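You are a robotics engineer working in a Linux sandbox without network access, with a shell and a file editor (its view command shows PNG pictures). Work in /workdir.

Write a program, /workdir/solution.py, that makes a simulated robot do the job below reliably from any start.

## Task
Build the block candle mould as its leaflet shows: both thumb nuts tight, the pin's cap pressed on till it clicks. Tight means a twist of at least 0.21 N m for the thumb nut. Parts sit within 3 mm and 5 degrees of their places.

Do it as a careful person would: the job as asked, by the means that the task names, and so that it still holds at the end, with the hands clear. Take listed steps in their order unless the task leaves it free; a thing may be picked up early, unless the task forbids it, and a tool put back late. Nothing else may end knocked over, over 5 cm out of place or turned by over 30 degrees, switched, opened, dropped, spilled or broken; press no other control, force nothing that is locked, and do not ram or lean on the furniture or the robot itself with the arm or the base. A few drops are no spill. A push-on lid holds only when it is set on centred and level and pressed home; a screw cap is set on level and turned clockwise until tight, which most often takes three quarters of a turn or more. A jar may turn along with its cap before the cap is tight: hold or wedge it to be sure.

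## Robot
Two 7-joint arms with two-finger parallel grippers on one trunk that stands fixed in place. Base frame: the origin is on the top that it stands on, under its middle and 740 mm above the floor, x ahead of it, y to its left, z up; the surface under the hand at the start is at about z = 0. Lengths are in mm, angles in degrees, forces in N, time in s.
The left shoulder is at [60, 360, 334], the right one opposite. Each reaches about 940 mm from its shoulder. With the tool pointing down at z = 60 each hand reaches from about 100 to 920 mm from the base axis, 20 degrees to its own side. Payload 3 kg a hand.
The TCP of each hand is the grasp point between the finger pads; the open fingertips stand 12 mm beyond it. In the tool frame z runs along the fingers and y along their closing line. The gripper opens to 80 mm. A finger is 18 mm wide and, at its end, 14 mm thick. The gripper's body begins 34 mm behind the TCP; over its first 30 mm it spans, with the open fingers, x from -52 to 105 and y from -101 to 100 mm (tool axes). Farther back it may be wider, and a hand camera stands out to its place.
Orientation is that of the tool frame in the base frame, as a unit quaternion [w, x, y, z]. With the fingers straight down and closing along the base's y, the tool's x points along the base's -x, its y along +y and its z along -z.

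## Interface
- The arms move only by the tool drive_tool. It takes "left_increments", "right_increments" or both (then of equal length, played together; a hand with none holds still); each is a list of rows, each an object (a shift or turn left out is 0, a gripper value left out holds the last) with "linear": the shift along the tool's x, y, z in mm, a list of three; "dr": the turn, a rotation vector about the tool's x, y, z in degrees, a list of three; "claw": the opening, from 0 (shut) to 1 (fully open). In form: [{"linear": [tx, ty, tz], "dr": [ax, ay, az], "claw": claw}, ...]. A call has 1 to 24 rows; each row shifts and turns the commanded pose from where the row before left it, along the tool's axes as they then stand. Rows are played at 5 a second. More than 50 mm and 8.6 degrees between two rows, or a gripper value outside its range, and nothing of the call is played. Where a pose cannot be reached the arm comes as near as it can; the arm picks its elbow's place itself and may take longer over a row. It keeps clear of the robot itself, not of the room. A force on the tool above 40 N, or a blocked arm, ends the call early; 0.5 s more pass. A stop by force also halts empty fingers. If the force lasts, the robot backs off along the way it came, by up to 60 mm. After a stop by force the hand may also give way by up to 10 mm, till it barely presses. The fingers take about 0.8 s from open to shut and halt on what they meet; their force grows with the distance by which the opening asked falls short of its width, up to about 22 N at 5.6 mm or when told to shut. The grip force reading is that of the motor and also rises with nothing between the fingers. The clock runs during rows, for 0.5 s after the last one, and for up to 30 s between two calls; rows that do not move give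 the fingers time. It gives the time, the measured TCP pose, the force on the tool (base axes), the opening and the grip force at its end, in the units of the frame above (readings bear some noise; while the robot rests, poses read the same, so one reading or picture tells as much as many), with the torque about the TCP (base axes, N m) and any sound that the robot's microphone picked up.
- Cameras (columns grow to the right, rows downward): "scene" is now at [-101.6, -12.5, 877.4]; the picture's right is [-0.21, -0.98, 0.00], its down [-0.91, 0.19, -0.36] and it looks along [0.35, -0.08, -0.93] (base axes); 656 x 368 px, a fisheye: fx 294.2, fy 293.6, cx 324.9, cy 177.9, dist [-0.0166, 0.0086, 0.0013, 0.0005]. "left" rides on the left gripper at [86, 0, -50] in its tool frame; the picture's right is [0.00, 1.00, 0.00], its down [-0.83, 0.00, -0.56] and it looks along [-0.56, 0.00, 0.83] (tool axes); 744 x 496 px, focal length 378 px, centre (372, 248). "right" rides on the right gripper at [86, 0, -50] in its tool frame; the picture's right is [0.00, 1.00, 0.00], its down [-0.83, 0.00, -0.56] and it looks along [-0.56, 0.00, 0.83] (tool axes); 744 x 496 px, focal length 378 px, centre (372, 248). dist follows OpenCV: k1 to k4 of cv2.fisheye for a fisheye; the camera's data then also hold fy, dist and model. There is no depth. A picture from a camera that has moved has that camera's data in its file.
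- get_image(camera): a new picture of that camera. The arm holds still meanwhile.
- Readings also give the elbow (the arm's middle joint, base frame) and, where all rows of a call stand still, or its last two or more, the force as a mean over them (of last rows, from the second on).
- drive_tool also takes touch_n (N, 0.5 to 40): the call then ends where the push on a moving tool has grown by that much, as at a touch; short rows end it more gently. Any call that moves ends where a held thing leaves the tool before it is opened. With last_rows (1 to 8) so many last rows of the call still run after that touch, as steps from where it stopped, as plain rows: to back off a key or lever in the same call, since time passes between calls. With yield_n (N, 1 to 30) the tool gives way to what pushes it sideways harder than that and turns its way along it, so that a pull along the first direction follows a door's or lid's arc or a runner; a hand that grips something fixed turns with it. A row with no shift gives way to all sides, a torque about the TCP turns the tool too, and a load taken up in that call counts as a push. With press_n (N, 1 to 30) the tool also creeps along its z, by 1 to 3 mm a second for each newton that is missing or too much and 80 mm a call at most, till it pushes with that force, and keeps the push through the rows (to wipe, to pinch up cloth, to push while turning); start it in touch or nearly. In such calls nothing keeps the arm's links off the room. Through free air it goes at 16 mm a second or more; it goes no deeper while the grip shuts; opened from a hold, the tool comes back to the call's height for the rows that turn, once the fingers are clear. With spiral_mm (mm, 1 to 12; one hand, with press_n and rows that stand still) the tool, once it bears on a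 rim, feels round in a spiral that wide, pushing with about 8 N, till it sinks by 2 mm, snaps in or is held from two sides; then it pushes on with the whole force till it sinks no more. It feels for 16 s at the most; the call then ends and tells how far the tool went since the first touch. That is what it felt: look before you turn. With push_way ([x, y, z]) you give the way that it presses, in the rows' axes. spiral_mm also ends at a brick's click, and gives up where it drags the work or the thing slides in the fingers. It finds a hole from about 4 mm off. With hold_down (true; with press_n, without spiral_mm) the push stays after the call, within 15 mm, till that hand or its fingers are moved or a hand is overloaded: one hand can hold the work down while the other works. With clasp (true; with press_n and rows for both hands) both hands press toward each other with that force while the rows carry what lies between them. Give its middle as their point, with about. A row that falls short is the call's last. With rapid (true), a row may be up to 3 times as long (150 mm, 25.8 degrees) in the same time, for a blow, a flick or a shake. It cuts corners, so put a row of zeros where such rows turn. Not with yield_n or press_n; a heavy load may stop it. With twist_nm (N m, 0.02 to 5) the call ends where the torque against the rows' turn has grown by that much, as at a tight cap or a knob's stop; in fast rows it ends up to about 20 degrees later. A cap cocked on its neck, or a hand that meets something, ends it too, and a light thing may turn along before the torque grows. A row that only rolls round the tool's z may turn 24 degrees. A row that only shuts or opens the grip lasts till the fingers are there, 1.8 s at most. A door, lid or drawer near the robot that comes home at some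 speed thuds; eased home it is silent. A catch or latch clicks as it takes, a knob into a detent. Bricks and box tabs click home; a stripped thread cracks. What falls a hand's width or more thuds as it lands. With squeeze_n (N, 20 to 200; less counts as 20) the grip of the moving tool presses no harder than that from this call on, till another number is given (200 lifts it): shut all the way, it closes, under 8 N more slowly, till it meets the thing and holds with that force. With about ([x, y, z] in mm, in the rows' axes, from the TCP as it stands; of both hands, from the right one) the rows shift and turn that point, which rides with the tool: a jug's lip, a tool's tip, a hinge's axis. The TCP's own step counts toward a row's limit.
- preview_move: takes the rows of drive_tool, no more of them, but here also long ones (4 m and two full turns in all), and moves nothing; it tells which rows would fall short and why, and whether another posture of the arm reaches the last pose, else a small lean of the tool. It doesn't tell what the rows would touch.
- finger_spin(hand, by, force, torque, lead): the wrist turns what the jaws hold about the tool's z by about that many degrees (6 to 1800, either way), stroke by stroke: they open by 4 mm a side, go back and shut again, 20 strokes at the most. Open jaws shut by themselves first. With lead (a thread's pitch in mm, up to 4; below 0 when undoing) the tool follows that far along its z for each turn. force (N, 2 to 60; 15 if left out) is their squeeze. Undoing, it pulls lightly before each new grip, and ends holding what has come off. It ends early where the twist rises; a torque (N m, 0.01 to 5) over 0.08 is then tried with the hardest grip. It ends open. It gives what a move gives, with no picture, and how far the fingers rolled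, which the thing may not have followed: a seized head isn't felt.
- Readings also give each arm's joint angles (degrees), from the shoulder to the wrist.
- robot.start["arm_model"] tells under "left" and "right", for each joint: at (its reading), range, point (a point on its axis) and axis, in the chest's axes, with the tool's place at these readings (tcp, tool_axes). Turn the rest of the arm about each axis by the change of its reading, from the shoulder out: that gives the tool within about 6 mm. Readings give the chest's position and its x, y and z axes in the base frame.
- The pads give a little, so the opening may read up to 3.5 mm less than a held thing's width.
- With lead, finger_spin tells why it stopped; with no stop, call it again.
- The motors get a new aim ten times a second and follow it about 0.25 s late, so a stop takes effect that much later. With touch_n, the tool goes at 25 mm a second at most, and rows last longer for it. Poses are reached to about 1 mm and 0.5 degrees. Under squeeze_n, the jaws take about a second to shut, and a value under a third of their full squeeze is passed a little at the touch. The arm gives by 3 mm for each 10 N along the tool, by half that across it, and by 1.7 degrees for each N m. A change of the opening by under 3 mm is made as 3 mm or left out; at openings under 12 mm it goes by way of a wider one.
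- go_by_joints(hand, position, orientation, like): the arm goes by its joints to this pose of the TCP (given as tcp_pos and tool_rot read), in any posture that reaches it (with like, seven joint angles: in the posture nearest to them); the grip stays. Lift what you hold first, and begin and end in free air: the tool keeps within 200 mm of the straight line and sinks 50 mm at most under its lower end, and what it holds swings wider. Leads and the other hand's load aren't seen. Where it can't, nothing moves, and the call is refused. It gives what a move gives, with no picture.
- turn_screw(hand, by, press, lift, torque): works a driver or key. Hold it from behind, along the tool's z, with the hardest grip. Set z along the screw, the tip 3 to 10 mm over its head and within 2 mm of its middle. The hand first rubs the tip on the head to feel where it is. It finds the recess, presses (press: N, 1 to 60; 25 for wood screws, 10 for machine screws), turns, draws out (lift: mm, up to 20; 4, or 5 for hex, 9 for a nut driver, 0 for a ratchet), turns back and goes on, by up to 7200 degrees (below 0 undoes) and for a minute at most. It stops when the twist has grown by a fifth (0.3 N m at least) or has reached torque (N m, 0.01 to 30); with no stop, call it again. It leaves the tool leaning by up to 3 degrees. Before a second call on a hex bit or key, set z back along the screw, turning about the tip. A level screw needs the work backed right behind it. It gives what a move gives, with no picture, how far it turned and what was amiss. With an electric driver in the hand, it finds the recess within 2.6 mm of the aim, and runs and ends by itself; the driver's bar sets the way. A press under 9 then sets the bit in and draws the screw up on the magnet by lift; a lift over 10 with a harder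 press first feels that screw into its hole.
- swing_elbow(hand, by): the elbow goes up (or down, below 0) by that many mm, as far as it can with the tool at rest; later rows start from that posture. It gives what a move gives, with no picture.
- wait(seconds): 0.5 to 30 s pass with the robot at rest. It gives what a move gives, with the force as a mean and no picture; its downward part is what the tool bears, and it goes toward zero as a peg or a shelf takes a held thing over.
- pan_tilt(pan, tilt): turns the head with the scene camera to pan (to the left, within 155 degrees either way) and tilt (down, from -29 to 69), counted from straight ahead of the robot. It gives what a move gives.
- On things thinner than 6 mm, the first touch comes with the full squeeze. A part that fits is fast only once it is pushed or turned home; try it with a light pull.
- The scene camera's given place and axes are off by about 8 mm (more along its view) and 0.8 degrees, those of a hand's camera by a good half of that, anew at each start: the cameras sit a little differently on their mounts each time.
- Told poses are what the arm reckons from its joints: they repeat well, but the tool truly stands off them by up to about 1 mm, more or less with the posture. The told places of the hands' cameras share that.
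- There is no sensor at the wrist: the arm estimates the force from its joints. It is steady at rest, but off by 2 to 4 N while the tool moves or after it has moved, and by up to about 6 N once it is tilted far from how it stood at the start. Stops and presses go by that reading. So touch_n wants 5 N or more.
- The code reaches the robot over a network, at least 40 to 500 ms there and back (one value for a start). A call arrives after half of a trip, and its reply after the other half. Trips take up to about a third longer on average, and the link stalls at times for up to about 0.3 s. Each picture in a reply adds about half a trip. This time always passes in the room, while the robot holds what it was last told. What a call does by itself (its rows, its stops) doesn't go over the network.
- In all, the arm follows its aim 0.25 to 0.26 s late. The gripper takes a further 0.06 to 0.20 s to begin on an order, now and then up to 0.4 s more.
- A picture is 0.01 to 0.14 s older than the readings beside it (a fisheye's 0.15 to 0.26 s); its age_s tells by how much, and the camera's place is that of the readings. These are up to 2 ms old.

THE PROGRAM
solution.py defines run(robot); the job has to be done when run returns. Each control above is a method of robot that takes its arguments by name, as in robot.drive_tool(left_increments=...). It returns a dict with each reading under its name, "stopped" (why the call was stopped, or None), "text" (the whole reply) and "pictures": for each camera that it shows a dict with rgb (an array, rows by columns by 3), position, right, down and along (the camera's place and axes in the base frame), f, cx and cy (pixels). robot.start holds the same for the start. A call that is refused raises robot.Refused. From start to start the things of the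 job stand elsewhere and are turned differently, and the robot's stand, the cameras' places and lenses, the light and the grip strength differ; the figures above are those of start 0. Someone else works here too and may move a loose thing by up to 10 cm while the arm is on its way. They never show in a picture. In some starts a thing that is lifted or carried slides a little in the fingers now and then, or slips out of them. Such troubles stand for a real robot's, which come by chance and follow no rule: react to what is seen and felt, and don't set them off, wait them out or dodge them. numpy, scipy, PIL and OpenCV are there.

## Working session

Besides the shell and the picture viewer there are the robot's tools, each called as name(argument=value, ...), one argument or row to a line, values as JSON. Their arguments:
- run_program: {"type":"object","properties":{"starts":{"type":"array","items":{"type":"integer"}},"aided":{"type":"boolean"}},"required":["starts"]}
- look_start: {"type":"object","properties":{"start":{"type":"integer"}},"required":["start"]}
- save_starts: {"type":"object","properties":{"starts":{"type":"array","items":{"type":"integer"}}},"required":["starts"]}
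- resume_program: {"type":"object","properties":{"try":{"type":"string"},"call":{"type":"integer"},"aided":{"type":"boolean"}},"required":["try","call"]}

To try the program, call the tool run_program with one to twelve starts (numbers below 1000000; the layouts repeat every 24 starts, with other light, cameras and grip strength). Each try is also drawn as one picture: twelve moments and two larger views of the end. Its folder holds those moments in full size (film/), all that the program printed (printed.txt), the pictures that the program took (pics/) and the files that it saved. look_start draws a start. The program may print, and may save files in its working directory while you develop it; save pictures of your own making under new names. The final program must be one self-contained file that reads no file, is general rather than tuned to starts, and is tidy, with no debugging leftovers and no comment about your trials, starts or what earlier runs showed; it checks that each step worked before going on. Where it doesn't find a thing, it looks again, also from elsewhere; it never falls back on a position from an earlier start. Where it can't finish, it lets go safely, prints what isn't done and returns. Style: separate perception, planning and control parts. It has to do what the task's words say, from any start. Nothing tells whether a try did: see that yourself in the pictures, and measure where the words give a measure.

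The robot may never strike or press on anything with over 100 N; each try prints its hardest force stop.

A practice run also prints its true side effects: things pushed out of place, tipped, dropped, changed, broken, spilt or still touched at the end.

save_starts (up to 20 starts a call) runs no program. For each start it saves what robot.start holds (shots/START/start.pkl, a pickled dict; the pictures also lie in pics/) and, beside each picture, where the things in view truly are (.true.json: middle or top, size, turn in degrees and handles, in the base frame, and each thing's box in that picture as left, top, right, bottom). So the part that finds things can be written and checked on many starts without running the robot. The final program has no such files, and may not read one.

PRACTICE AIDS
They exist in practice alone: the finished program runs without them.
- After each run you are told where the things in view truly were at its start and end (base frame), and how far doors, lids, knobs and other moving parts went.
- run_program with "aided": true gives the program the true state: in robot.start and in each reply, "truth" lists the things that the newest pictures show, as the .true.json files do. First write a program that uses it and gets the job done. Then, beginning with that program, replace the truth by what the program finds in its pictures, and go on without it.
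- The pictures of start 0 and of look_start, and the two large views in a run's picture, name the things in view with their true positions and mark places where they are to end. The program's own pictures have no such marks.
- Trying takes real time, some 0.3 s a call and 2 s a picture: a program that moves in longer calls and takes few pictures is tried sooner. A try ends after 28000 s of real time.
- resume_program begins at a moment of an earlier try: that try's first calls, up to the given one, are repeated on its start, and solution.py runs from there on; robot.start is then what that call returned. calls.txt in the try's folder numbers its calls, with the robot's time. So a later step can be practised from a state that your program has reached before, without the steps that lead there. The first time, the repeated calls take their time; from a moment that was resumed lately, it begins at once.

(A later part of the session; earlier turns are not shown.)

```bash
cd /workdir; python3 -c "
import json,pickle
for s in range(24):
    st=pickle.load(open(f'shots/{s}/start.pkl','rb'))
    print('==',s, st['left_tcp_pos'], st['right_tcp_pos'], st['head pan, tilt'], st['chest position'], st['arm_model']['left']['point'][0])
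    d=json.load(open(f'shots/{s}/pics/000_scene.true.json'))
    for t in d['things']:
        if 'post' in t['name'] : 
            print('   post',t['centre'][:2],end='')
    print()
    for t in d['things']:
        if 'post' not in t['name'] and 'wall' not in t['name']: print('   ',t['name'],t['centre'],t.get('size'),t.get('yaw'))
        if 'wall' in t['name']: print('   ',t['name'][:2],t['centre'][:2],t.get('yaw'),end='')
" | head -330
```

```text
== 0 [576.0, 173.3, 250.1] [590.7, -361.9, 346.6] [-12.0, 68.8] [-0.0, 0.0, 333.9] [60.0, 360.0, 0.0]
   post [461.0, 119.0]   post [462.0, 69.0]   post [411.0, 117.0]   post [412.0, 67.0]
    mould base [145.0, -137.0, 69.0] [190.0, 112.0, 138.0] -6.0
    mould pad [361.0, -83.0, 7.0] [46.0, 46.0, 14.0] 97.0
    fl [362.0, 90.0] -88.0    fl [324.0, 89.0] -88.0    sm [286.0, 87.0] -88.0    sm [248.0, 86.0] -88.0    top frame [395.0, -331.0, 17.0] [180.0, 94.0, 10.0] -77.0
    centring bar [310.0, -351.0, 16.0] [180.0, 18.0, 8.0] -77.0
    thumb nut [325.0, -185.0, 7.0] [28.0, 28.0, 14.0] 170.0
    light switch rocker [785.0, -300.0, 453.0] None None
    white interlocking candle [405.0, 198.0, 17.0] [46.0, 35.0, 34.0] -85.0
    brown interlocking candle [405.0, 290.0, 17.0] [35.0, 35.0, 34.0] -96.0
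== 1 [484.1, -31.5, 346.4] [399.5, -504.0, 325.2] [-63.6, 65.3] [0.1, 0.1, 334.2] [60.0, 360.0, 0.0]
   post [407.0, -165.0]   post [405.0, -215.0]   post [357.0, -163.0]   post [355.0, -213.0]
    mould base [382.0, -413.0, 69.0] [190.0, 112.0, 138.0] -43.0
    wick pin [378.0, -266.0, 64.0] [20.0, 20.0, 118.0] 88.0
    fl [306.0, -186.0] -92.0    fl [268.0, -184.0] -92.0    sm [230.0, -183.0] -92.0    sm [192.0, -181.0] -92.0    top frame [410.0, -628.0, 17.0] [180.0, 94.0, 10.0] -88.0
    centring bar [322.0, -631.0, 16.0] [180.0, 18.0, 8.0] -88.0
    mould leaflet [630.0, -443.0, 133.0] [420.0, 193.0, 265.0] -87.0
    white interlocking candle [405.0, -52.0, 17.0] [46.0, 35.0, 34.0] -85.0
    frame rest [384.0, -629.0, 6.0] [84.0, 150.0, 12.0] -88.0
    brown interlocking candle [405.0, 40.0, 17.0] [35.0, 35.0, 34.0] -96.0
== 2 [578.9, 163.9, 337.5] [457.3, -323.5, 350.1] [-10.4, 51.8] [0.1, -0.0, 333.8] [60.0, 360.0, 0.0]
   post [456.0, 151.0]   post [460.0, 101.0]   post [406.0, 147.0]   post [410.0, 97.0]
    mould base [385.0, -112.0, 69.0] [190.0, 112.0, 138.0] 91.0
    mould pad [167.0, -217.0, 7.0] [46.0, 46.0, 14.0] -82.0
    fl [359.0, 118.0] -86.0    fl [321.0, 115.0] -86.0    sm [283.0, 112.0] -86.0    sm [245.0, 110.0] -86.0    top frame [393.0, -332.0, 17.0] [180.0, 94.0, 10.0] -80.0
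    centring bar [306.0, -347.0, 16.0] [180.0, 18.0, 8.0] -80.0
    thumb nut [156.0, -146.0, 7.0] [28.0, 28.0, 14.0] -146.0
    thumb nut [284.0, -118.0, 7.0] [28.0, 28.0, 14.0] -96.0
    mould leaflet [628.0, -55.0, 133.0] [420.0, 193.0, 265.0] -92.0
    light switch rocker [785.0, -250.0, 453.0] None None
== 3 [635.2, 218.8, 248.0] [524.2, -249.4, 308.9] [-36.7, 68.8] [0.1, 0.1, 334.0] [60.0, 360.0, 0.0]
   post [346.0, 166.0]   post [340.0, 116.0]   post [296.0, 171.0]   post [291.0, 121.0]
    mould base [359.0, -105.0, 69.0] [190.0, 112.0, 138.0] 82.0
    mould pad [137.0, -207.0, 7.0] [46.0, 46.0, 14.0] 54.0
    fl [244.0, 152.0] -96.0    fl [206.0, 156.0] -96.0    sm [168.0, 159.0] -96.0    sm [130.0, 163.0] -96.0    top frame [415.0, -348.0, 17.0] [180.0, 94.0, 10.0] -95.0
    centring bar [327.0, -341.0, 16.0] [180.0, 18.0, 8.0] -95.0
    thumb nut [263.0, -265.0, 7.0] [28.0, 28.0, 14.0] -134.0
    thumb nut [221.0, -59.0, 7.0] [28.0, 28.0, 14.0] 48.0
    pin cap [467.0, -96.0, 8.0] [18.0, 18.0, 15.0] -57.0
    light switch rocker [785.0, -250.0, 453.0] None None
== 4 [534.3, -76.7, 268.9] [345.4, -486.2, 326.3] [-32.2, 68.8] [-0.1, 0.1, 334.0] [60.0, 360.0, 0.0]
   post [381.0, -146.0]   post [385.0, -195.0]   post [331.0, -150.0]   post [335.0, -200.0]
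    mould base [322.0, -411.0, 69.0] [190.0, 112.0, 138.0] -100.0
    mould pad [451.0, -461.0, 7.0] [46.0, 46.0, 14.0] 171.0
    wick pin [365.0, -249.0, 64.0] [20.0, 20.0, 118.0] 95.0
    fl [284.0, -179.0] -85.0    fl [246.0, -182.0] -85.0    sm [208.0, -185.0] -85.0    sm [170.0, -188.0] -85.0    top frame [402.0, -636.0, 17.0] [180.0, 94.0, 10.0] -84.0
    centring bar [315.0, -646.0, 16.0] [180.0, 18.0, 8.0] -84.0
    white interlocking candle [405.0, -52.0, 17.0] [46.0, 35.0, 34.0] -85.0
    brown interlocking candle [405.0, 40.0, 17.0] [35.0, 35.0, 34.0] -96.0
    teal interlocking candle [320.0, -47.0, 17.0] [35.0, 35.0, 34.0] -177.0
== 5 [553.9, -34.2, 344.1] [363.7, -457.0, 353.2] [-28.7, 67.2] [-0.1, 0.0, 334.0] [60.0, 360.0, 0.0]
   post [372.0, 62.0]   post [369.0, 12.0]   post [322.0, 65.0]   post [319.0, 15.0]
    mould base [320.0, -207.0, 69.0] [190.0, 112.0, 138.0] -90.0
    mould pad [131.0, -193.0, 7.0] [46.0, 46.0, 14.0] -129.0
    fl [271.0, 43.0] -93.0    fl [233.0, 45.0] -93.0    sm [195.0, 47.0] -93.0    sm [157.0, 49.0] -93.0    top frame [396.0, -432.0, 17.0] [180.0, 94.0, 10.0] -100.0
    centring bar [309.0, -417.0, 16.0] [180.0, 18.0, 8.0] -100.0
    thumb nut [466.0, -193.0, 7.0] [28.0, 28.0, 14.0] 5.0
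    mould leaflet [624.0, -208.0, 133.0] [420.0, 193.0, 265.0] -93.0
    frame rest [370.0, -428.0, 6.0] [84.0, 150.0, 12.0] -100.0
    white interlocking candle [405.0, 148.0, 17.0] [46.0, 35.0, 34.0] -85.0
== 6 [638.6, 199.7, 323.0] [499.5, -297.0, 349.7] [18.1, 68.8] [0.1, -0.0, 333.9] [60.0, 360.0, 0.0]
   post [334.0, 170.0]   post [350.0, 122.0]   post [287.0, 154.0]   post [302.0, 107.0]
    mould base [367.0, -115.0, 69.0] [190.0, 112.0, 138.0] -3.0
    mould pad [178.0, -76.0, 7.0] [46.0, 46.0, 14.0] -122.0
    fl [247.0, 115.0] -72.0    fl [211.0, 104.0] -72.0    sm [174.0, 92.0] -72.0    sm [138.0, 81.0] -72.0    top frame [425.0, -327.0, 17.0] [180.0, 94.0, 10.0] -86.0
    centring bar [337.0, -333.0, 16.0] [180.0, 18.0, 8.0] -86.0
    thumb nut [239.0, -241.0, 7.0] [28.0, 28.0, 14.0] -111.0
    thumb nut [248.0, -346.0, 7.0] [28.0, 28.0, 14.0] -96.0
    light switch rocker [785.0, -250.0, 453.0] None None
    mould leaflet [604.0, -55.0, 133.0] [420.0, 193.0, 265.0] -86.0
== 7 [681.5, 131.1, 319.9] [561.5, -371.5, 329.9] [-3.3, 68.8] [0.1, -0.1, 334.1] [60.0, 360.0, 0.0]
   post [319.0, 122.0]   post [311.0, 72.0]   post [270.0, 130.0]   post [262.0, 80.0]
    mould base [260.0, -130.0, 69.0] [190.0, 112.0, 138.0] 27.0
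    mould pad [181.0, -280.0, 7.0] [46.0, 46.0, 14.0] -99.0
    fl [216.0, 113.0] -99.0    fl [179.0, 120.0] -99.0    sm [142.0, 126.0] -99.0    sm [104.0, 132.0] -99.0    top frame [372.0, -338.0, 17.0] [180.0, 94.0, 10.0] -91.0
    centring bar [284.0, -337.0, 16.0] [180.0, 18.0, 8.0] -91.0
    thumb nut [236.0, -363.0, 7.0] [28.0, 28.0, 14.0] -170.0
    light switch rocker [735.0, -250.0, 453.0] None None
    mould leaflet [584.0, -124.0, 133.0] [420.0, 193.0, 265.0] -87.0
    frame rest [346.0, -337.0, 6.0] [84.0, 150.0, 12.0] -91.0
== 8 [620.0, 78.5, 308.1] [590.7, -337.1, 319.4] [-38.2, 68.8] [0.1, 0.1, 334.0] [60.0, 360.0, 0.0]
   post [331.0, 136.0]   post [322.0, 87.0]   post [282.0, 145.0]   post [273.0, 96.0]
    mould base [279.0, -117.0, 69.0] [190.0, 112.0, 138.0] -89.0
    mould pad [111.0, -125.0, 7.0] [46.0, 46.0, 14.0] 29.0
    wick pin [288.0, 40.0, 64.0] [20.0, 20.0, 118.0] 79.0
    fl [228.0, 130.0] -101.0    fl [191.0, 137.0] -101.0    sm [153.0, 144.0] -101.0    sm [116.0, 151.0] -101.0    top frame [369.0, -346.0, 17.0] [180.0, 94.0, 10.0] -97.0
    centring bar [281.0, -335.0, 16.0] [180.0, 18.0, 8.0] -97.0
    thumb nut [397.0, -75.0, 7.0] [28.0, 28.0, 14.0] -115.0
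    thumb nut [158.0, -198.0, 7.0] [28.0, 28.0, 14.0] 145.0
    light switch rocker [735.0, -250.0, 453.0] None None
== 9 [526.6, 42.6, 354.1] [444.2, -316.1, 317.3] [-16.8, 54.5] [0.0, 0.1, 333.9] [60.0, 360.0, 0.0]
   post [413.0, 160.0]   post [410.0, 110.0]   post [363.0, 163.0]   post [360.0, 113.0]
    mould base [401.0, -111.0, 69.0] [190.0, 112.0, 138.0] -107.0
    mould pad [226.0, -301.0, 7.0] [46.0, 46.0, 14.0] -64.0
    fl [312.0, 141.0] -94.0    fl [274.0, 144.0] -94.0    sm [236.0, 146.0] -94.0    sm [198.0, 148.0] -94.0    top frame [459.0, -346.0, 17.0] [180.0, 94.0, 10.0] -94.0
    centring bar [372.0, -340.0, 16.0] [180.0, 18.0, 8.0] -94.0
    thumb nut [203.0, -106.0, 7.0] [28.0, 28.0, 14.0] 23.0
    thumb nut [116.0, -229.0, 7.0] [28.0, 28.0, 14.0] 43.0
    frame rest [434.0, -344.0, 6.0] [84.0, 150.0, 12.0] -94.0
    mould leaflet [639.0, -115.0, 133.0] [420.0, 193.0, 265.0] -92.0
== 10 [555.3, -68.5, 303.2] [328.5, -398.1, 352.7] [-17.1, 56.2] [-0.1, -0.1, 333.9] [60.0, 360.0, 0.0]
   post [453.0, -144.0]   post [454.0, -194.0]   post [403.0, -145.0]   post [404.0, -194.0]
    mould base [364.0, -397.0, 69.0] [190.0, 112.0, 138.0] -143.0
    mould pad [178.0, -341.0, 7.0] [46.0, 46.0, 14.0] -86.0
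    wick pin [430.0, -246.0, 64.0] [20.0, 20.0, 118.0] 91.0
    fl [354.0, -170.0] -89.0    fl [316.0, -171.0] -89.0    sm [278.0, -171.0] -89.0    sm [240.0, -172.0] -89.0    top frame [301.0, -641.0, 17.0] [180.0, 94.0, 10.0] -90.0
    thumb nut [450.0, -581.0, 7.0] [28.0, 28.0, 14.0] -155.0
    white interlocking candle [405.0, -52.0, 17.0] [46.0, 35.0, 34.0] -85.0
    brown interlocking candle [405.0, 40.0, 17.0] [35.0, 35.0, 34.0] -96.0
    puzzle leaflet [604.0, 190.0, 133.0] [420.0, 193.0, 265.0] -90.0
== 11 [662.3, 115.8, 254.1] [471.1, -302.2, 287.9] [-47.6, 56.0] [-0.1, 0.1, 333.8] [60.0, 360.0, 0.0]
   post [351.0, 102.0]   post [345.0, 52.0]   post [301.0, 107.0]   post [295.0, 58.0]
    mould base [319.0, -158.0, 69.0] [190.0, 112.0, 138.0] -88.0
    mould pad [144.0, -197.0, 7.0] [46.0, 46.0, 14.0] -25.0
    wick pin [314.0, 3.0, 64.0] [20.0, 20.0, 118.0] 83.0
    fl [249.0, 89.0] -97.0    fl [211.0, 93.0] -97.0    sm [173.0, 98.0] -97.0    sm [135.0, 102.0] -97.0    top frame [427.0, -366.0, 17.0] [180.0, 94.0, 10.0] -92.0
    centring bar [339.0, -362.0, 16.0] [180.0, 18.0, 8.0] -92.0
    thumb nut [207.0, -295.0, 7.0] [28.0, 28.0, 14.0] 39.0
    pin cap [446.0, -118.0, 8.0] [18.0, 18.0, 15.0] 83.0
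    mould leaflet [600.0, -229.0, 133.0] [420.0, 193.0, 265.0] -93.0
== 12 [556.2, -65.8, 311.1] [404.0, -419.3, 278.5] [-41.9, 68.8] [0.0, -0.1, 334.0] [60.0, 360.0, 0.0]
   post [364.0, -33.0]   post [364.0, -83.0]   post [314.0, -32.0]   post [314.0, -82.0]
    mould base [387.0, -308.0, 69.0] [190.0, 112.0, 138.0] 99.0
    mould pad [181.0, -353.0, 7.0] [46.0, 46.0, 14.0] 30.0
    fl [264.0, -56.0] -91.0    fl [226.0, -56.0] -91.0    sm [188.0, -55.0] -91.0    sm [150.0, -55.0] -91.0    top frame [408.0, -535.0, 17.0] [180.0, 94.0, 10.0] -102.0
    centring bar [322.0, -517.0, 16.0] [180.0, 18.0, 8.0] -102.0
    thumb nut [207.0, -232.0, 7.0] [28.0, 28.0, 14.0] 6.0
    frame rest [382.0, -530.0, 6.0] [84.0, 150.0, 12.0] -102.0
    mould leaflet [607.0, -305.0, 133.0] [420.0, 193.0, 265.0] -86.0
    white interlocking candle [405.0, 48.0, 17.0] [46.0, 35.0, 34.0] -85.0
== 13 [513.9, 232.1, 301.8] [560.6, -349.0, 279.4] [9.5, 68.8] [0.1, 0.1, 333.9] [60.0, 360.0, 0.0]
   post [316.0, 225.0]   post [330.0, 176.0]   post [268.0, 211.0]   post [281.0, 163.0]
    mould base [191.0, -74.0, 69.0] [190.0, 112.0, 138.0] 15.0
    mould pad [352.0, -73.0, 7.0] [46.0, 46.0, 14.0] 59.0
    fl [227.0, 174.0] -74.0    fl [190.0, 164.0] -74.0    sm [153.0, 153.0] -74.0    sm [117.0, 143.0] -74.0    top frame [357.0, -283.0, 17.0] [180.0, 94.0, 10.0] -96.0
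    centring bar [269.0, -274.0, 16.0] [180.0, 18.0, 8.0] -96.0
    thumb nut [355.0, -150.0, 7.0] [28.0, 28.0, 14.0] -19.0
    thumb nut [202.0, -245.0, 7.0] [28.0, 28.0, 14.0] 32.0
    light switch rocker [735.0, -200.0, 453.0] None None
    white interlocking candle [355.0, 298.0, 17.0] [46.0, 35.0, 34.0] -85.0
== 14 [645.2, 178.9, 244.6] [594.8, -332.8, 315.1] [-33.3, 49.0] [-0.2, -0.1, 333.9] [60.0, 360.0, 0.0]
   post [461.0, 165.0]   post [459.0, 115.0]   post [411.0, 168.0]   post [409.0, 118.0]
    mould base [304.0, -81.0, 69.0] [190.0, 112.0, 138.0] -91.0
    mould pad [447.0, -27.0, 7.0] [46.0, 46.0, 14.0] 42.0
    wick pin [431.0, 65.0, 64.0] [20.0, 20.0, 118.0] 87.0
    fl [360.0, 145.0] -93.0    fl [322.0, 147.0] -93.0    sm [284.0, 149.0] -93.0    sm [246.0, 151.0] -93.0    top frame [454.0, -288.0, 17.0] [180.0, 94.0, 10.0] -82.0
    centring bar [366.0, -300.0, 16.0] [180.0, 18.0, 8.0] -82.0
    thumb nut [47.0, -212.0, 7.0] [28.0, 28.0, 14.0] -95.0
    thumb nut [266.0, -307.0, 7.0] [28.0, 28.0, 14.0] 30.0
    light switch rocker [785.0, -250.0, 453.0] None None
== 15 [620.0, -50.3, 279.5] [360.6, -499.0, 273.2] [-39.8, 64.9] [0.1, -0.0, 333.9] [60.0, 360.0, 0.0]
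   post [440.0, -122.0]   post [440.0, -172.0]   post [390.0, -122.0]   post [390.0, -172.0]
    mould base [326.0, -393.0, 69.0] [190.0, 112.0, 138.0] -131.0
    wick pin [415.0, -224.0, 64.0] [20.0, 20.0, 118.0] 90.0
    fl [340.0, -147.0] -90.0    fl [302.0, -147.0] -90.0    sm [264.0, -147.0] -90.0    sm [226.0, -147.0] -90.0    top frame [434.0, -653.0, 17.0] [180.0, 94.0, 10.0] -92.0
    centring bar [346.0, -650.0, 16.0] [180.0, 18.0, 8.0] -92.0
    frame rest [408.0, -652.0, 6.0] [84.0, 150.0, 12.0] -92.0
    puzzle leaflet [604.0, 190.0, 133.0] [420.0, 193.0, 265.0] -90.0
    mould leaflet [615.0, -412.0, 133.0] [420.0, 193.0, 265.0] -94.0
    white interlocking candle [405.0, -52.0, 17.0] [46.0, 35.0, 34.0] -85.0
== 16 [614.8, 89.8, 257.1] [476.5, -473.5, 279.2] [2.3, 68.8] [-0.1, -0.2, 333.9] [60.0, 360.0, 0.0]
   post [368.0, 99.0]   post [360.0, 50.0]   post [319.0, 107.0]   post [310.0, 58.0]
    mould base [309.0, -168.0, 69.0] [190.0, 112.0, 138.0] -83.0
    fl [265.0, 90.0] -99.0    fl [228.0, 97.0] -99.0    sm [190.0, 103.0] -99.0    sm [153.0, 109.0] -99.0    top frame [424.0, -393.0, 17.0] [180.0, 94.0, 10.0] -95.0
    centring bar [337.0, -385.0, 16.0] [180.0, 18.0, 8.0] -95.0
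    thumb nut [444.0, -137.0, 7.0] [28.0, 28.0, 14.0] -71.0
    thumb nut [137.0, -204.0, 7.0] [28.0, 28.0, 14.0] -50.0
    pin cap [422.0, -219.0, 8.0] [18.0, 18.0, 15.0] -17.0
    frame rest [398.0, -391.0, 6.0] [84.0, 150.0, 12.0] -95.0
    mould leaflet [627.0, -244.0, 133.0] [420.0, 193.0, 265.0] -91.0
== 17 [596.6, 151.7, 327.4] [519.5, -342.8, 329.4] [-43.7, 67.3] [0.1, -0.0, 334.0] [60.0, 360.0, 0.0]
   post [419.0, 160.0]   post [417.0, 110.0]   post [369.0, 162.0]   post [367.0, 112.0]
    mould base [295.0, -106.0, 69.0] [190.0, 112.0, 138.0] -95.0
    mould pad [419.0, -54.0, 7.0] [46.0, 46.0, 14.0] -73.0
    wick pin [389.0, 59.0, 64.0] [20.0, 20.0, 118.0] 87.0
    fl [318.0, 139.0] -93.0    fl [280.0, 141.0] -93.0    sm [242.0, 142.0] -93.0    sm [204.0, 144.0] -93.0    top frame [411.0, -316.0, 17.0] [180.0, 94.0, 10.0] -90.0
    centring bar [323.0, -316.0, 16.0] [180.0, 18.0, 8.0] -90.0
    thumb nut [51.0, -125.0, 7.0] [28.0, 28.0, 14.0] -175.0
    thumb nut [273.0, -413.0, 7.0] [28.0, 28.0, 14.0] -178.0
    mould leaflet [601.0, -212.0, 133.0] [420.0, 193.0, 265.0] -95.0
== 18 [526.8, 189.0, 266.1] [574.3, -267.8, 302.4] [-4.4, 51.8] [-0.1, 0.2, 333.8] [60.0, 360.0, 0.0]
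   post [348.0, 162.0]   post [342.0, 112.0]   post [298.0, 167.0]   post [293.0, 117.0]
    mould base [255.0, -106.0, 69.0] [190.0, 112.0, 138.0] 61.0
    mould pad [417.0, -164.0, 7.0] [46.0, 46.0, 14.0] 3.0
    fl [246.0, 147.0] -96.0    fl [208.0, 151.0] -96.0    sm [170.0, 155.0] -96.0    sm [132.0, 159.0] -96.0    top frame [405.0, -340.0, 17.0] [180.0, 94.0, 10.0] -99.0
    centring bar [318.0, -326.0, 16.0] [180.0, 18.0, 8.0] -99.0
    thumb nut [169.0, -251.0, 7.0] [28.0, 28.0, 14.0] 92.0
    thumb nut [209.0, -375.0, 7.0] [28.0, 28.0, 14.0] -28.0
    light switch rocker [785.0, -250.0, 453.0] None None
    mould leaflet [594.0, -104.0, 133.0] [420.0, 193.0, 265.0] -93.0
== 19 [547.4, 116.9, 247.8] [544.2, -429.9, 256.4] [15.0, 68.8] [0.1, -0.1, 333.9] [60.0, 360.0, 0.0]
   post [330.0, 150.0]   post [330.0, 100.0]   post [280.0, 151.0]   post [280.0, 101.0]
    mould base [349.0, -123.0, 69.0] [190.0, 112.0, 138.0] -29.0
    mould pad [164.0, -139.0, 7.0] [46.0, 46.0, 14.0] -25.0
    fl [230.0, 127.0] -91.0    fl [192.0, 127.0] -91.0    sm [154.0, 128.0] -91.0    sm [116.0, 128.0] -91.0    top frame [402.0, -344.0, 17.0] [180.0, 94.0, 10.0] -86.0
    centring bar [315.0, -350.0, 16.0] [180.0, 18.0, 8.0] -86.0
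    thumb nut [260.0, -415.0, 7.0] [28.0, 28.0, 14.0] -135.0
    thumb nut [185.0, -240.0, 7.0] [28.0, 28.0, 14.0] 87.0
    white interlocking candle [405.0, 248.0, 17.0] [46.0, 35.0, 34.0] -85.0
    mould leaflet [618.0, -142.0, 133.0] [420.0, 193.0, 265.0] -95.0
== 20 [625.2, -26.6, 269.6] [374.3, -514.5, 257.2] [-29.0, 40.9] [-0.0, -0.1, 334.0] [60.0, 360.0, 0.0]
   post [358.0, -123.0]   post [362.0, -173.0]   post [308.0, -127.0]   post [312.0, -177.0]
    mould base [308.0, -413.0, 69.0] [190.0, 112.0, 138.0] -169.0
    fl [260.0, -155.0] -86.0    fl [222.0, -158.0] -86.0    sm [184.0, -161.0] -86.0    sm [146.0, -163.0] -86.0    top frame [440.0, -628.0, 17.0] [180.0, 94.0, 10.0] -88.0
    centring bar [352.0, -631.0, 16.0] [180.0, 18.0, 8.0] -88.0
    thumb nut [472.0, -444.0, 7.0] [28.0, 28.0, 14.0] -165.0
    frame rest [414.0, -629.0, 6.0] [84.0, 150.0, 12.0] -88.0
    puzzle leaflet [604.0, 190.0, 133.0] [420.0, 193.0, 265.0] -90.0
    white interlocking candle [405.0, -52.0, 17.0] [46.0, 35.0, 34.0] -85.0
    brown interlocking candle [405.0, 40.0, 17.0] [35.0, 35.0, 34.0] -96.0
== 21 [602.5, -73.5, 282.7] [373.8, -573.7, 274.2] [-17.7, 51.9] [0.0, 0.0, 334.0] [60.0, 360.0, 0.0]
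   post [450.0, -162.0]   post [455.0, -212.0]   post [400.0, -167.0]   post [405.0, -217.0]
    mould base [349.0, -392.0, 69.0] [190.0, 112.0, 138.0] -180.0
    wick pin [435.0, -266.0, 64.0] [20.0, 20.0, 118.0] 95.0
    fl [353.0, -197.0] -85.0    fl [315.0, -200.0] -85.0    sm [277.0, -204.0] -85.0    sm [240.0, -207.0] -85.0    top frame [430.0, -621.0, 17.0] [180.0, 94.0, 10.0] -86.0
    centring bar [343.0, -628.0, 16.0] [180.0, 18.0, 8.0] -86.0
    pin cap [313.0, -483.0, 8.0] [18.0, 18.0, 15.0] -157.0
    frame rest [404.0, -623.0, 6.0] [84.0, 150.0, 12.0] -86.0
    white interlocking candle [405.0, -52.0, 17.0] [46.0, 35.0, 34.0] -85.0
    puzzle leaflet [604.0, 190.0, 133.0] [420.0, 193.0, 265.0] -90.0
== 22 [609.1, 329.6, 326.0] [518.6, -206.4, 249.1] [9.7, 47.8] [-0.1, 0.0, 334.0] [60.0, 360.0, 0.0]
   post [448.0, 230.0]   post [447.0, 180.0]   post [398.0, 231.0]   post [397.0, 181.0]
    mould base [178.0, -53.0, 69.0] [190.0, 112.0, 138.0] 126.0
    mould pad [369.0, 9.0, 7.0] [46.0, 46.0, 14.0] 93.0
    fl [348.0, 207.0] -91.0    fl [310.0, 208.0] -91.0    sm [272.0, 208.0] -91.0    sm [234.0, 209.0] -91.0    top frame [421.0, -280.0, 17.0] [180.0, 94.0, 10.0] -90.0
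    centring bar [333.0, -280.0, 16.0] [180.0, 18.0, 8.0] -90.0
    thumb nut [217.0, -362.0, 7.0] [28.0, 28.0, 14.0] 165.0
    thumb nut [235.0, -201.0, 7.0] [28.0, 28.0, 14.0] 177.0
    mould leaflet [602.0, 7.0, 133.0] [420.0, 193.0, 265.0] -86.0
    frame rest [395.0, -280.0, 6.0] [84.0, 150.0, 12.0] -90.0
== 23 [478.8, 326.3, 304.2] [538.9, -151.4, 270.7] [24.0, 68.8] [0.1, -0.0, 334.1] [60.0, 360.0, 0.0]
   post [423.0, 232.0]   post [423.0, 182.0]   post [373.0, 232.0]   post [373.0, 182.0]
    mould base [329.0, -36.0, 69.0] [190.0, 112.0, 138.0] -90.0
    mould pad [160.0, 36.0, 7.0] [46.0, 46.0, 14.0] 160.0
    wick pin [399.0, 130.0, 64.0] [20.0, 20.0, 118.0] 90.0
    fl [323.0, 206.0] -90.0    fl [285.0, 206.0] -90.0    sm [247.0, 206.0] -90.0    sm [209.0, 205.0] -90.0    top frame [358.0, -277.0, 17.0] [180.0, 94.0, 10.0] -99.0
    centring bar [271.0, -263.0, 16.0] [180.0, 18.0, 8.0] -99.0
    thumb nut [456.0, -176.0, 7.0] [28.0, 28.0, 14.0] -110.0
    thumb nut [163.0, -105.0, 7.0] [28.0, 28.0, 14.0] 133.0
    mould leaflet [614.0, -164.0, 133.0] [420.0, 193.0, 265.0] -90.0
```

```bash
cd /workdir; mkdir -p tmp; python3 -c "
import pickle,cv2,numpy as np
for k in range(2):
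    ims=[pickle.load(open(f'shots/{s}/start.pkl','rb'))['pictures']['scene']['rgb'] for s in range(12*k,12*k+12)]
    M=np.vstack([np.hstack(ims[i*3:i*3+3]) for i in range(4)])
    cv2.imwrite(f'tmp/m{k}.png',M[:,:,::-1])
"
```

```text
(no output)
```

View /workdir/tmp/m0.png

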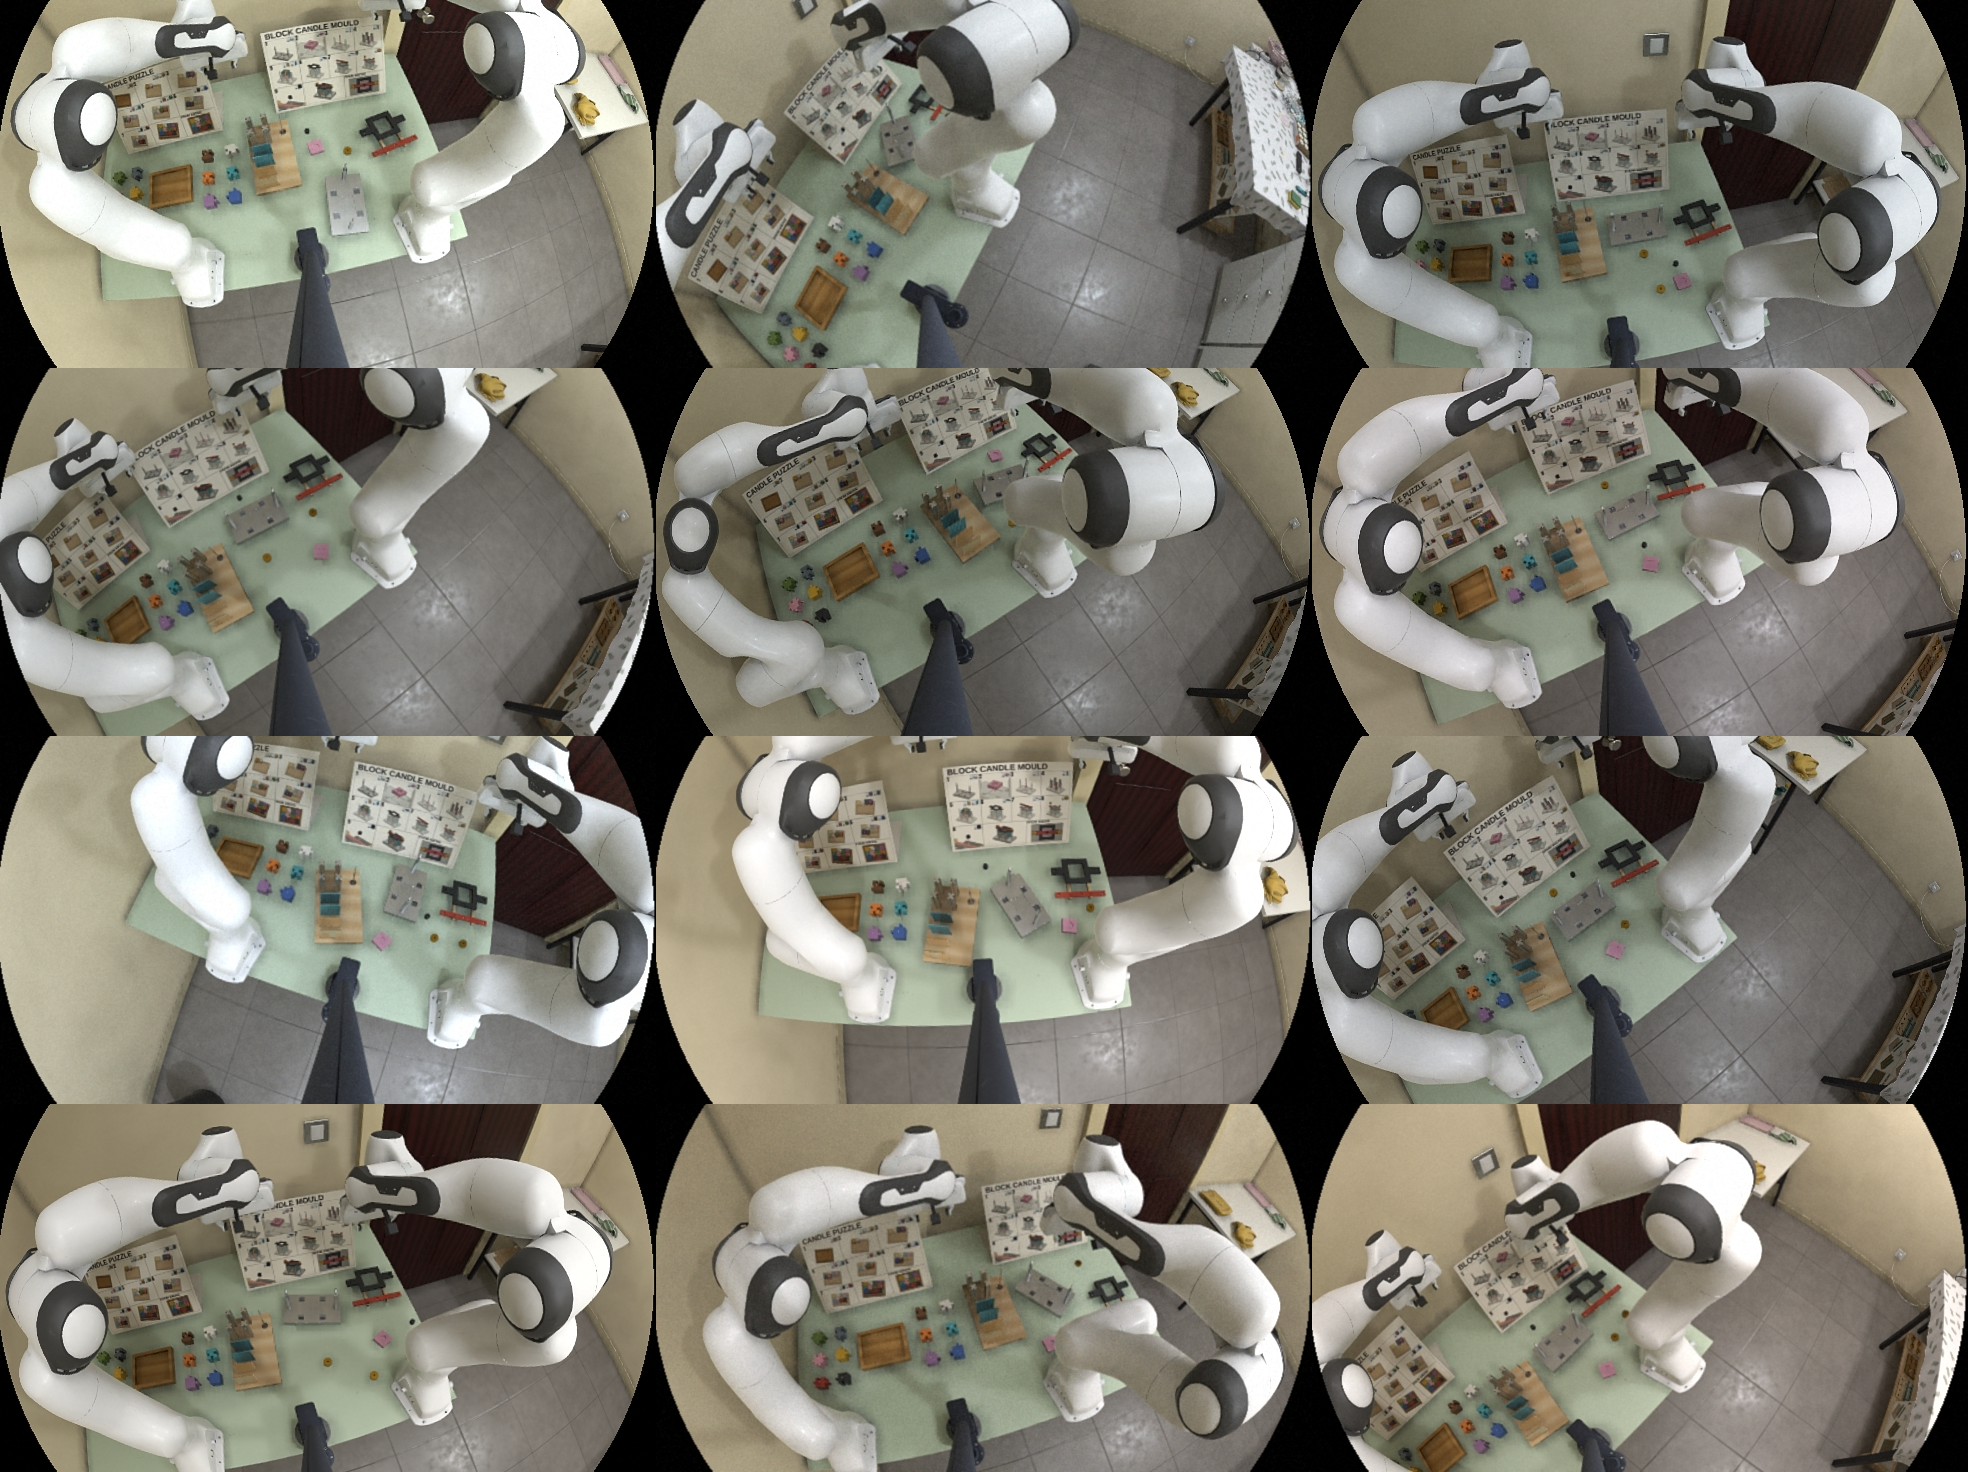

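View /workdir/tmp/m1.png

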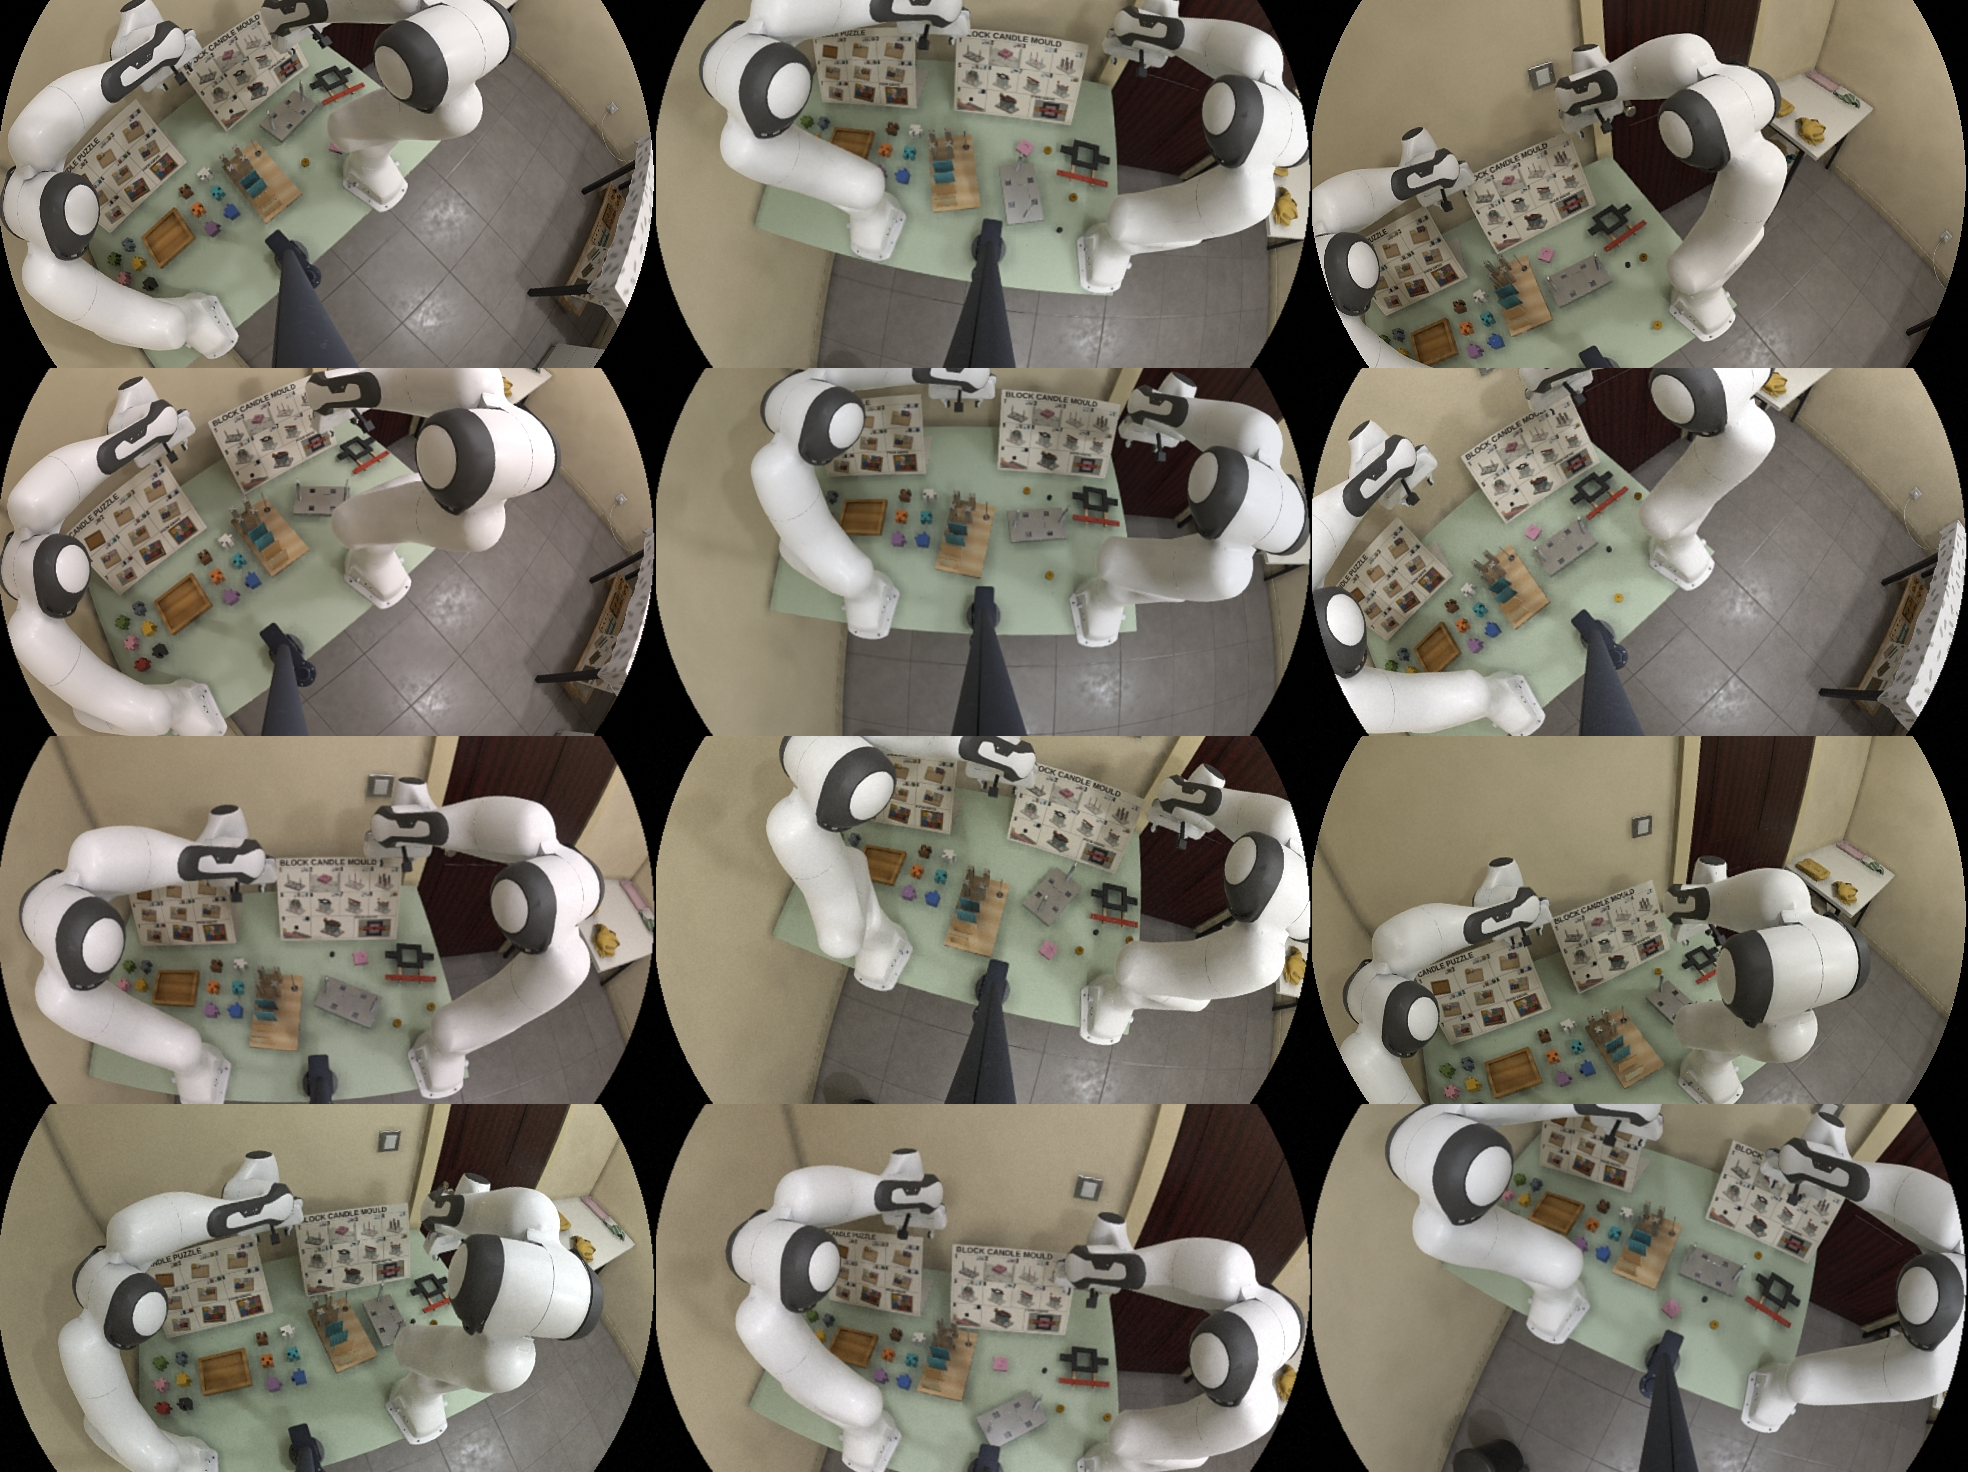

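```bash
cd /workdir; mkdir -p dev; cat > dev/base0.py <<'EOF'
import numpy as np, cv2, pickle, json
from scipy.spatial.transform import Rotation as Rot

def quat_R(q): return Rot.from_quat([q[1],q[2],q[3],q[0]]).as_matrix()
def R_quat(R):
    x,y,z,w=Rot.from_matrix(R).as_quat(); return [float(w),float(x),float(y),float(z)]
def Rz(a): return Rot.from_euler('z',a,degrees=True).as_matrix()
def Ry(a): return Rot.from_euler('y',a,degrees=True).as_matrix()
def Rx(a): return Rot.from_euler('x',a,degrees=True).as_matrix()
DOWN=np.diag([-1.,1.,-1.])
def down(yaw=0,pitch=0): return Rz(yaw)@DOWN@Ry(pitch)
CAM_P=np.array([86.,0,-50]); CAM_A=np.array([-0.562,0,0.827])

class Bot:
    def __init__(s,robot):
        s.r=robot; s.last=robot.start; s.n=0
    def pose(s,h): return np.array(s.last[h+'_tcp_pos'],float), quat_R(s.last[h+'_tool_rot'])
    def call(s,name,**kw):
        r=getattr(s.r,name)(**kw)
        if 'clock' in r: s.last=r
        return r
    def rows(s,p0,R0,p1,R1,step=45,ang=8):
        rv=Rot.from_matrix(R0.T@R1).as_rotvec(degrees=True)
        n=max(1,int(np.ceil(max(np.linalg.norm(p1-p0)/step,np.linalg.norm(rv)/ang))))
        out=[];R=R0
        for i in range(n):
            out.append({'linear':[float(v) for v in R.T@((p1-p0)/n)],'dr':[float(v) for v in rv/n]})
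            R=R@Rot.from_rotvec(rv/n,degrees=True).as_matrix()
        return out
    def move(s,h,p,R=None,claw=None,step=45,**kw):
        p0,R0=s.pose(h)
        if R is None: R=R0
        rows=s.rows(p0,R0,np.array(p,float),R,step)
        if claw is not None:
            for r in rows: r['claw']=claw
        for i in range(0,len(rows),24):
            r=s.call('drive_tool',**{h+'_increments':rows[i:i+24]},**kw)
            if r['stopped']: print('STOP',r['stopped']); break
        p1,R1=s.pose(h)
        print('move',h,np.round(p,1),'err',np.round(p1-p,1),np.round(Rot.from_matrix(R1@R.T).as_rotvec(degrees=True),2),'t',s.last['clock'],'q',s.last[h+'_joint angles'],'F',s.last[h+'_wrist_force'], list(r.get('pictures',{})))
        return r
    def look(s,h,target,dist,yaw=0,pitch=0,name=None):
        R=down(yaw,pitch)
        cam=np.array(target,float)-dist*(R@CAM_A)
        s.move(h,cam-R@CAM_P,R)
        return s.snap(h,name)
    def snap(s,h,name=None):
        r=s.call('get_image',camera=h)
        s.n+=1
        pickle.dump(r,open(f'snap_{s.n:02d}_{name or h}.pkl','wb'))
        return r
EOF
cat dev/base0.py - > solution.py <<'EOF'
def run(robot):
    b=Bot(robot)
    print(robot.start.get('truth'))
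    b.move('left',[450,400,350],down(0))
    b.move('right',[400,-200,380],down(0))
    print(b.last['text'])
    for tgt,d in [((600,-130,135),330),((640,-20,200),190),((640,-230,200),190),((600,-20,130),200),((600,-230,130),200),((560,-20,60),230),((560,-230,60),230)]:
        r=b.look('right',tgt,d,0,-15,'leaf')
    print(r['text'])
    b.move('right',[300,-150,380],down(0))
    b.look('right',(145,-137,10),300,90,0,'base')
    b.look('right',(145,-137,10),330,90,30,'base')
    b.look('right',(360,-83,10),150,0,0,'pad')
    b.look('right',(325,-185,10),150,0,0,'nut')
    b.look('right',(370,-335,10),230,0,30,'frame')
    b.look('right',(370,-335,10),230,0,0,'frame')
    b.move('right',[350,-100,380],down(0))
    b.look('right',(430,60,60),200,60,0,'posts')
    b.look('right',(430,90,100),170,0,30,'posts')
    b.look('right',(310,90,60),230,60,0,'walls')
    b.look('right',(310,90,90),200,0,30,'walls')
    r=b.snap('scene')
    pickle.dump(r,open('last.pkl','wb'))
EOF
```

```text
(no output)
```

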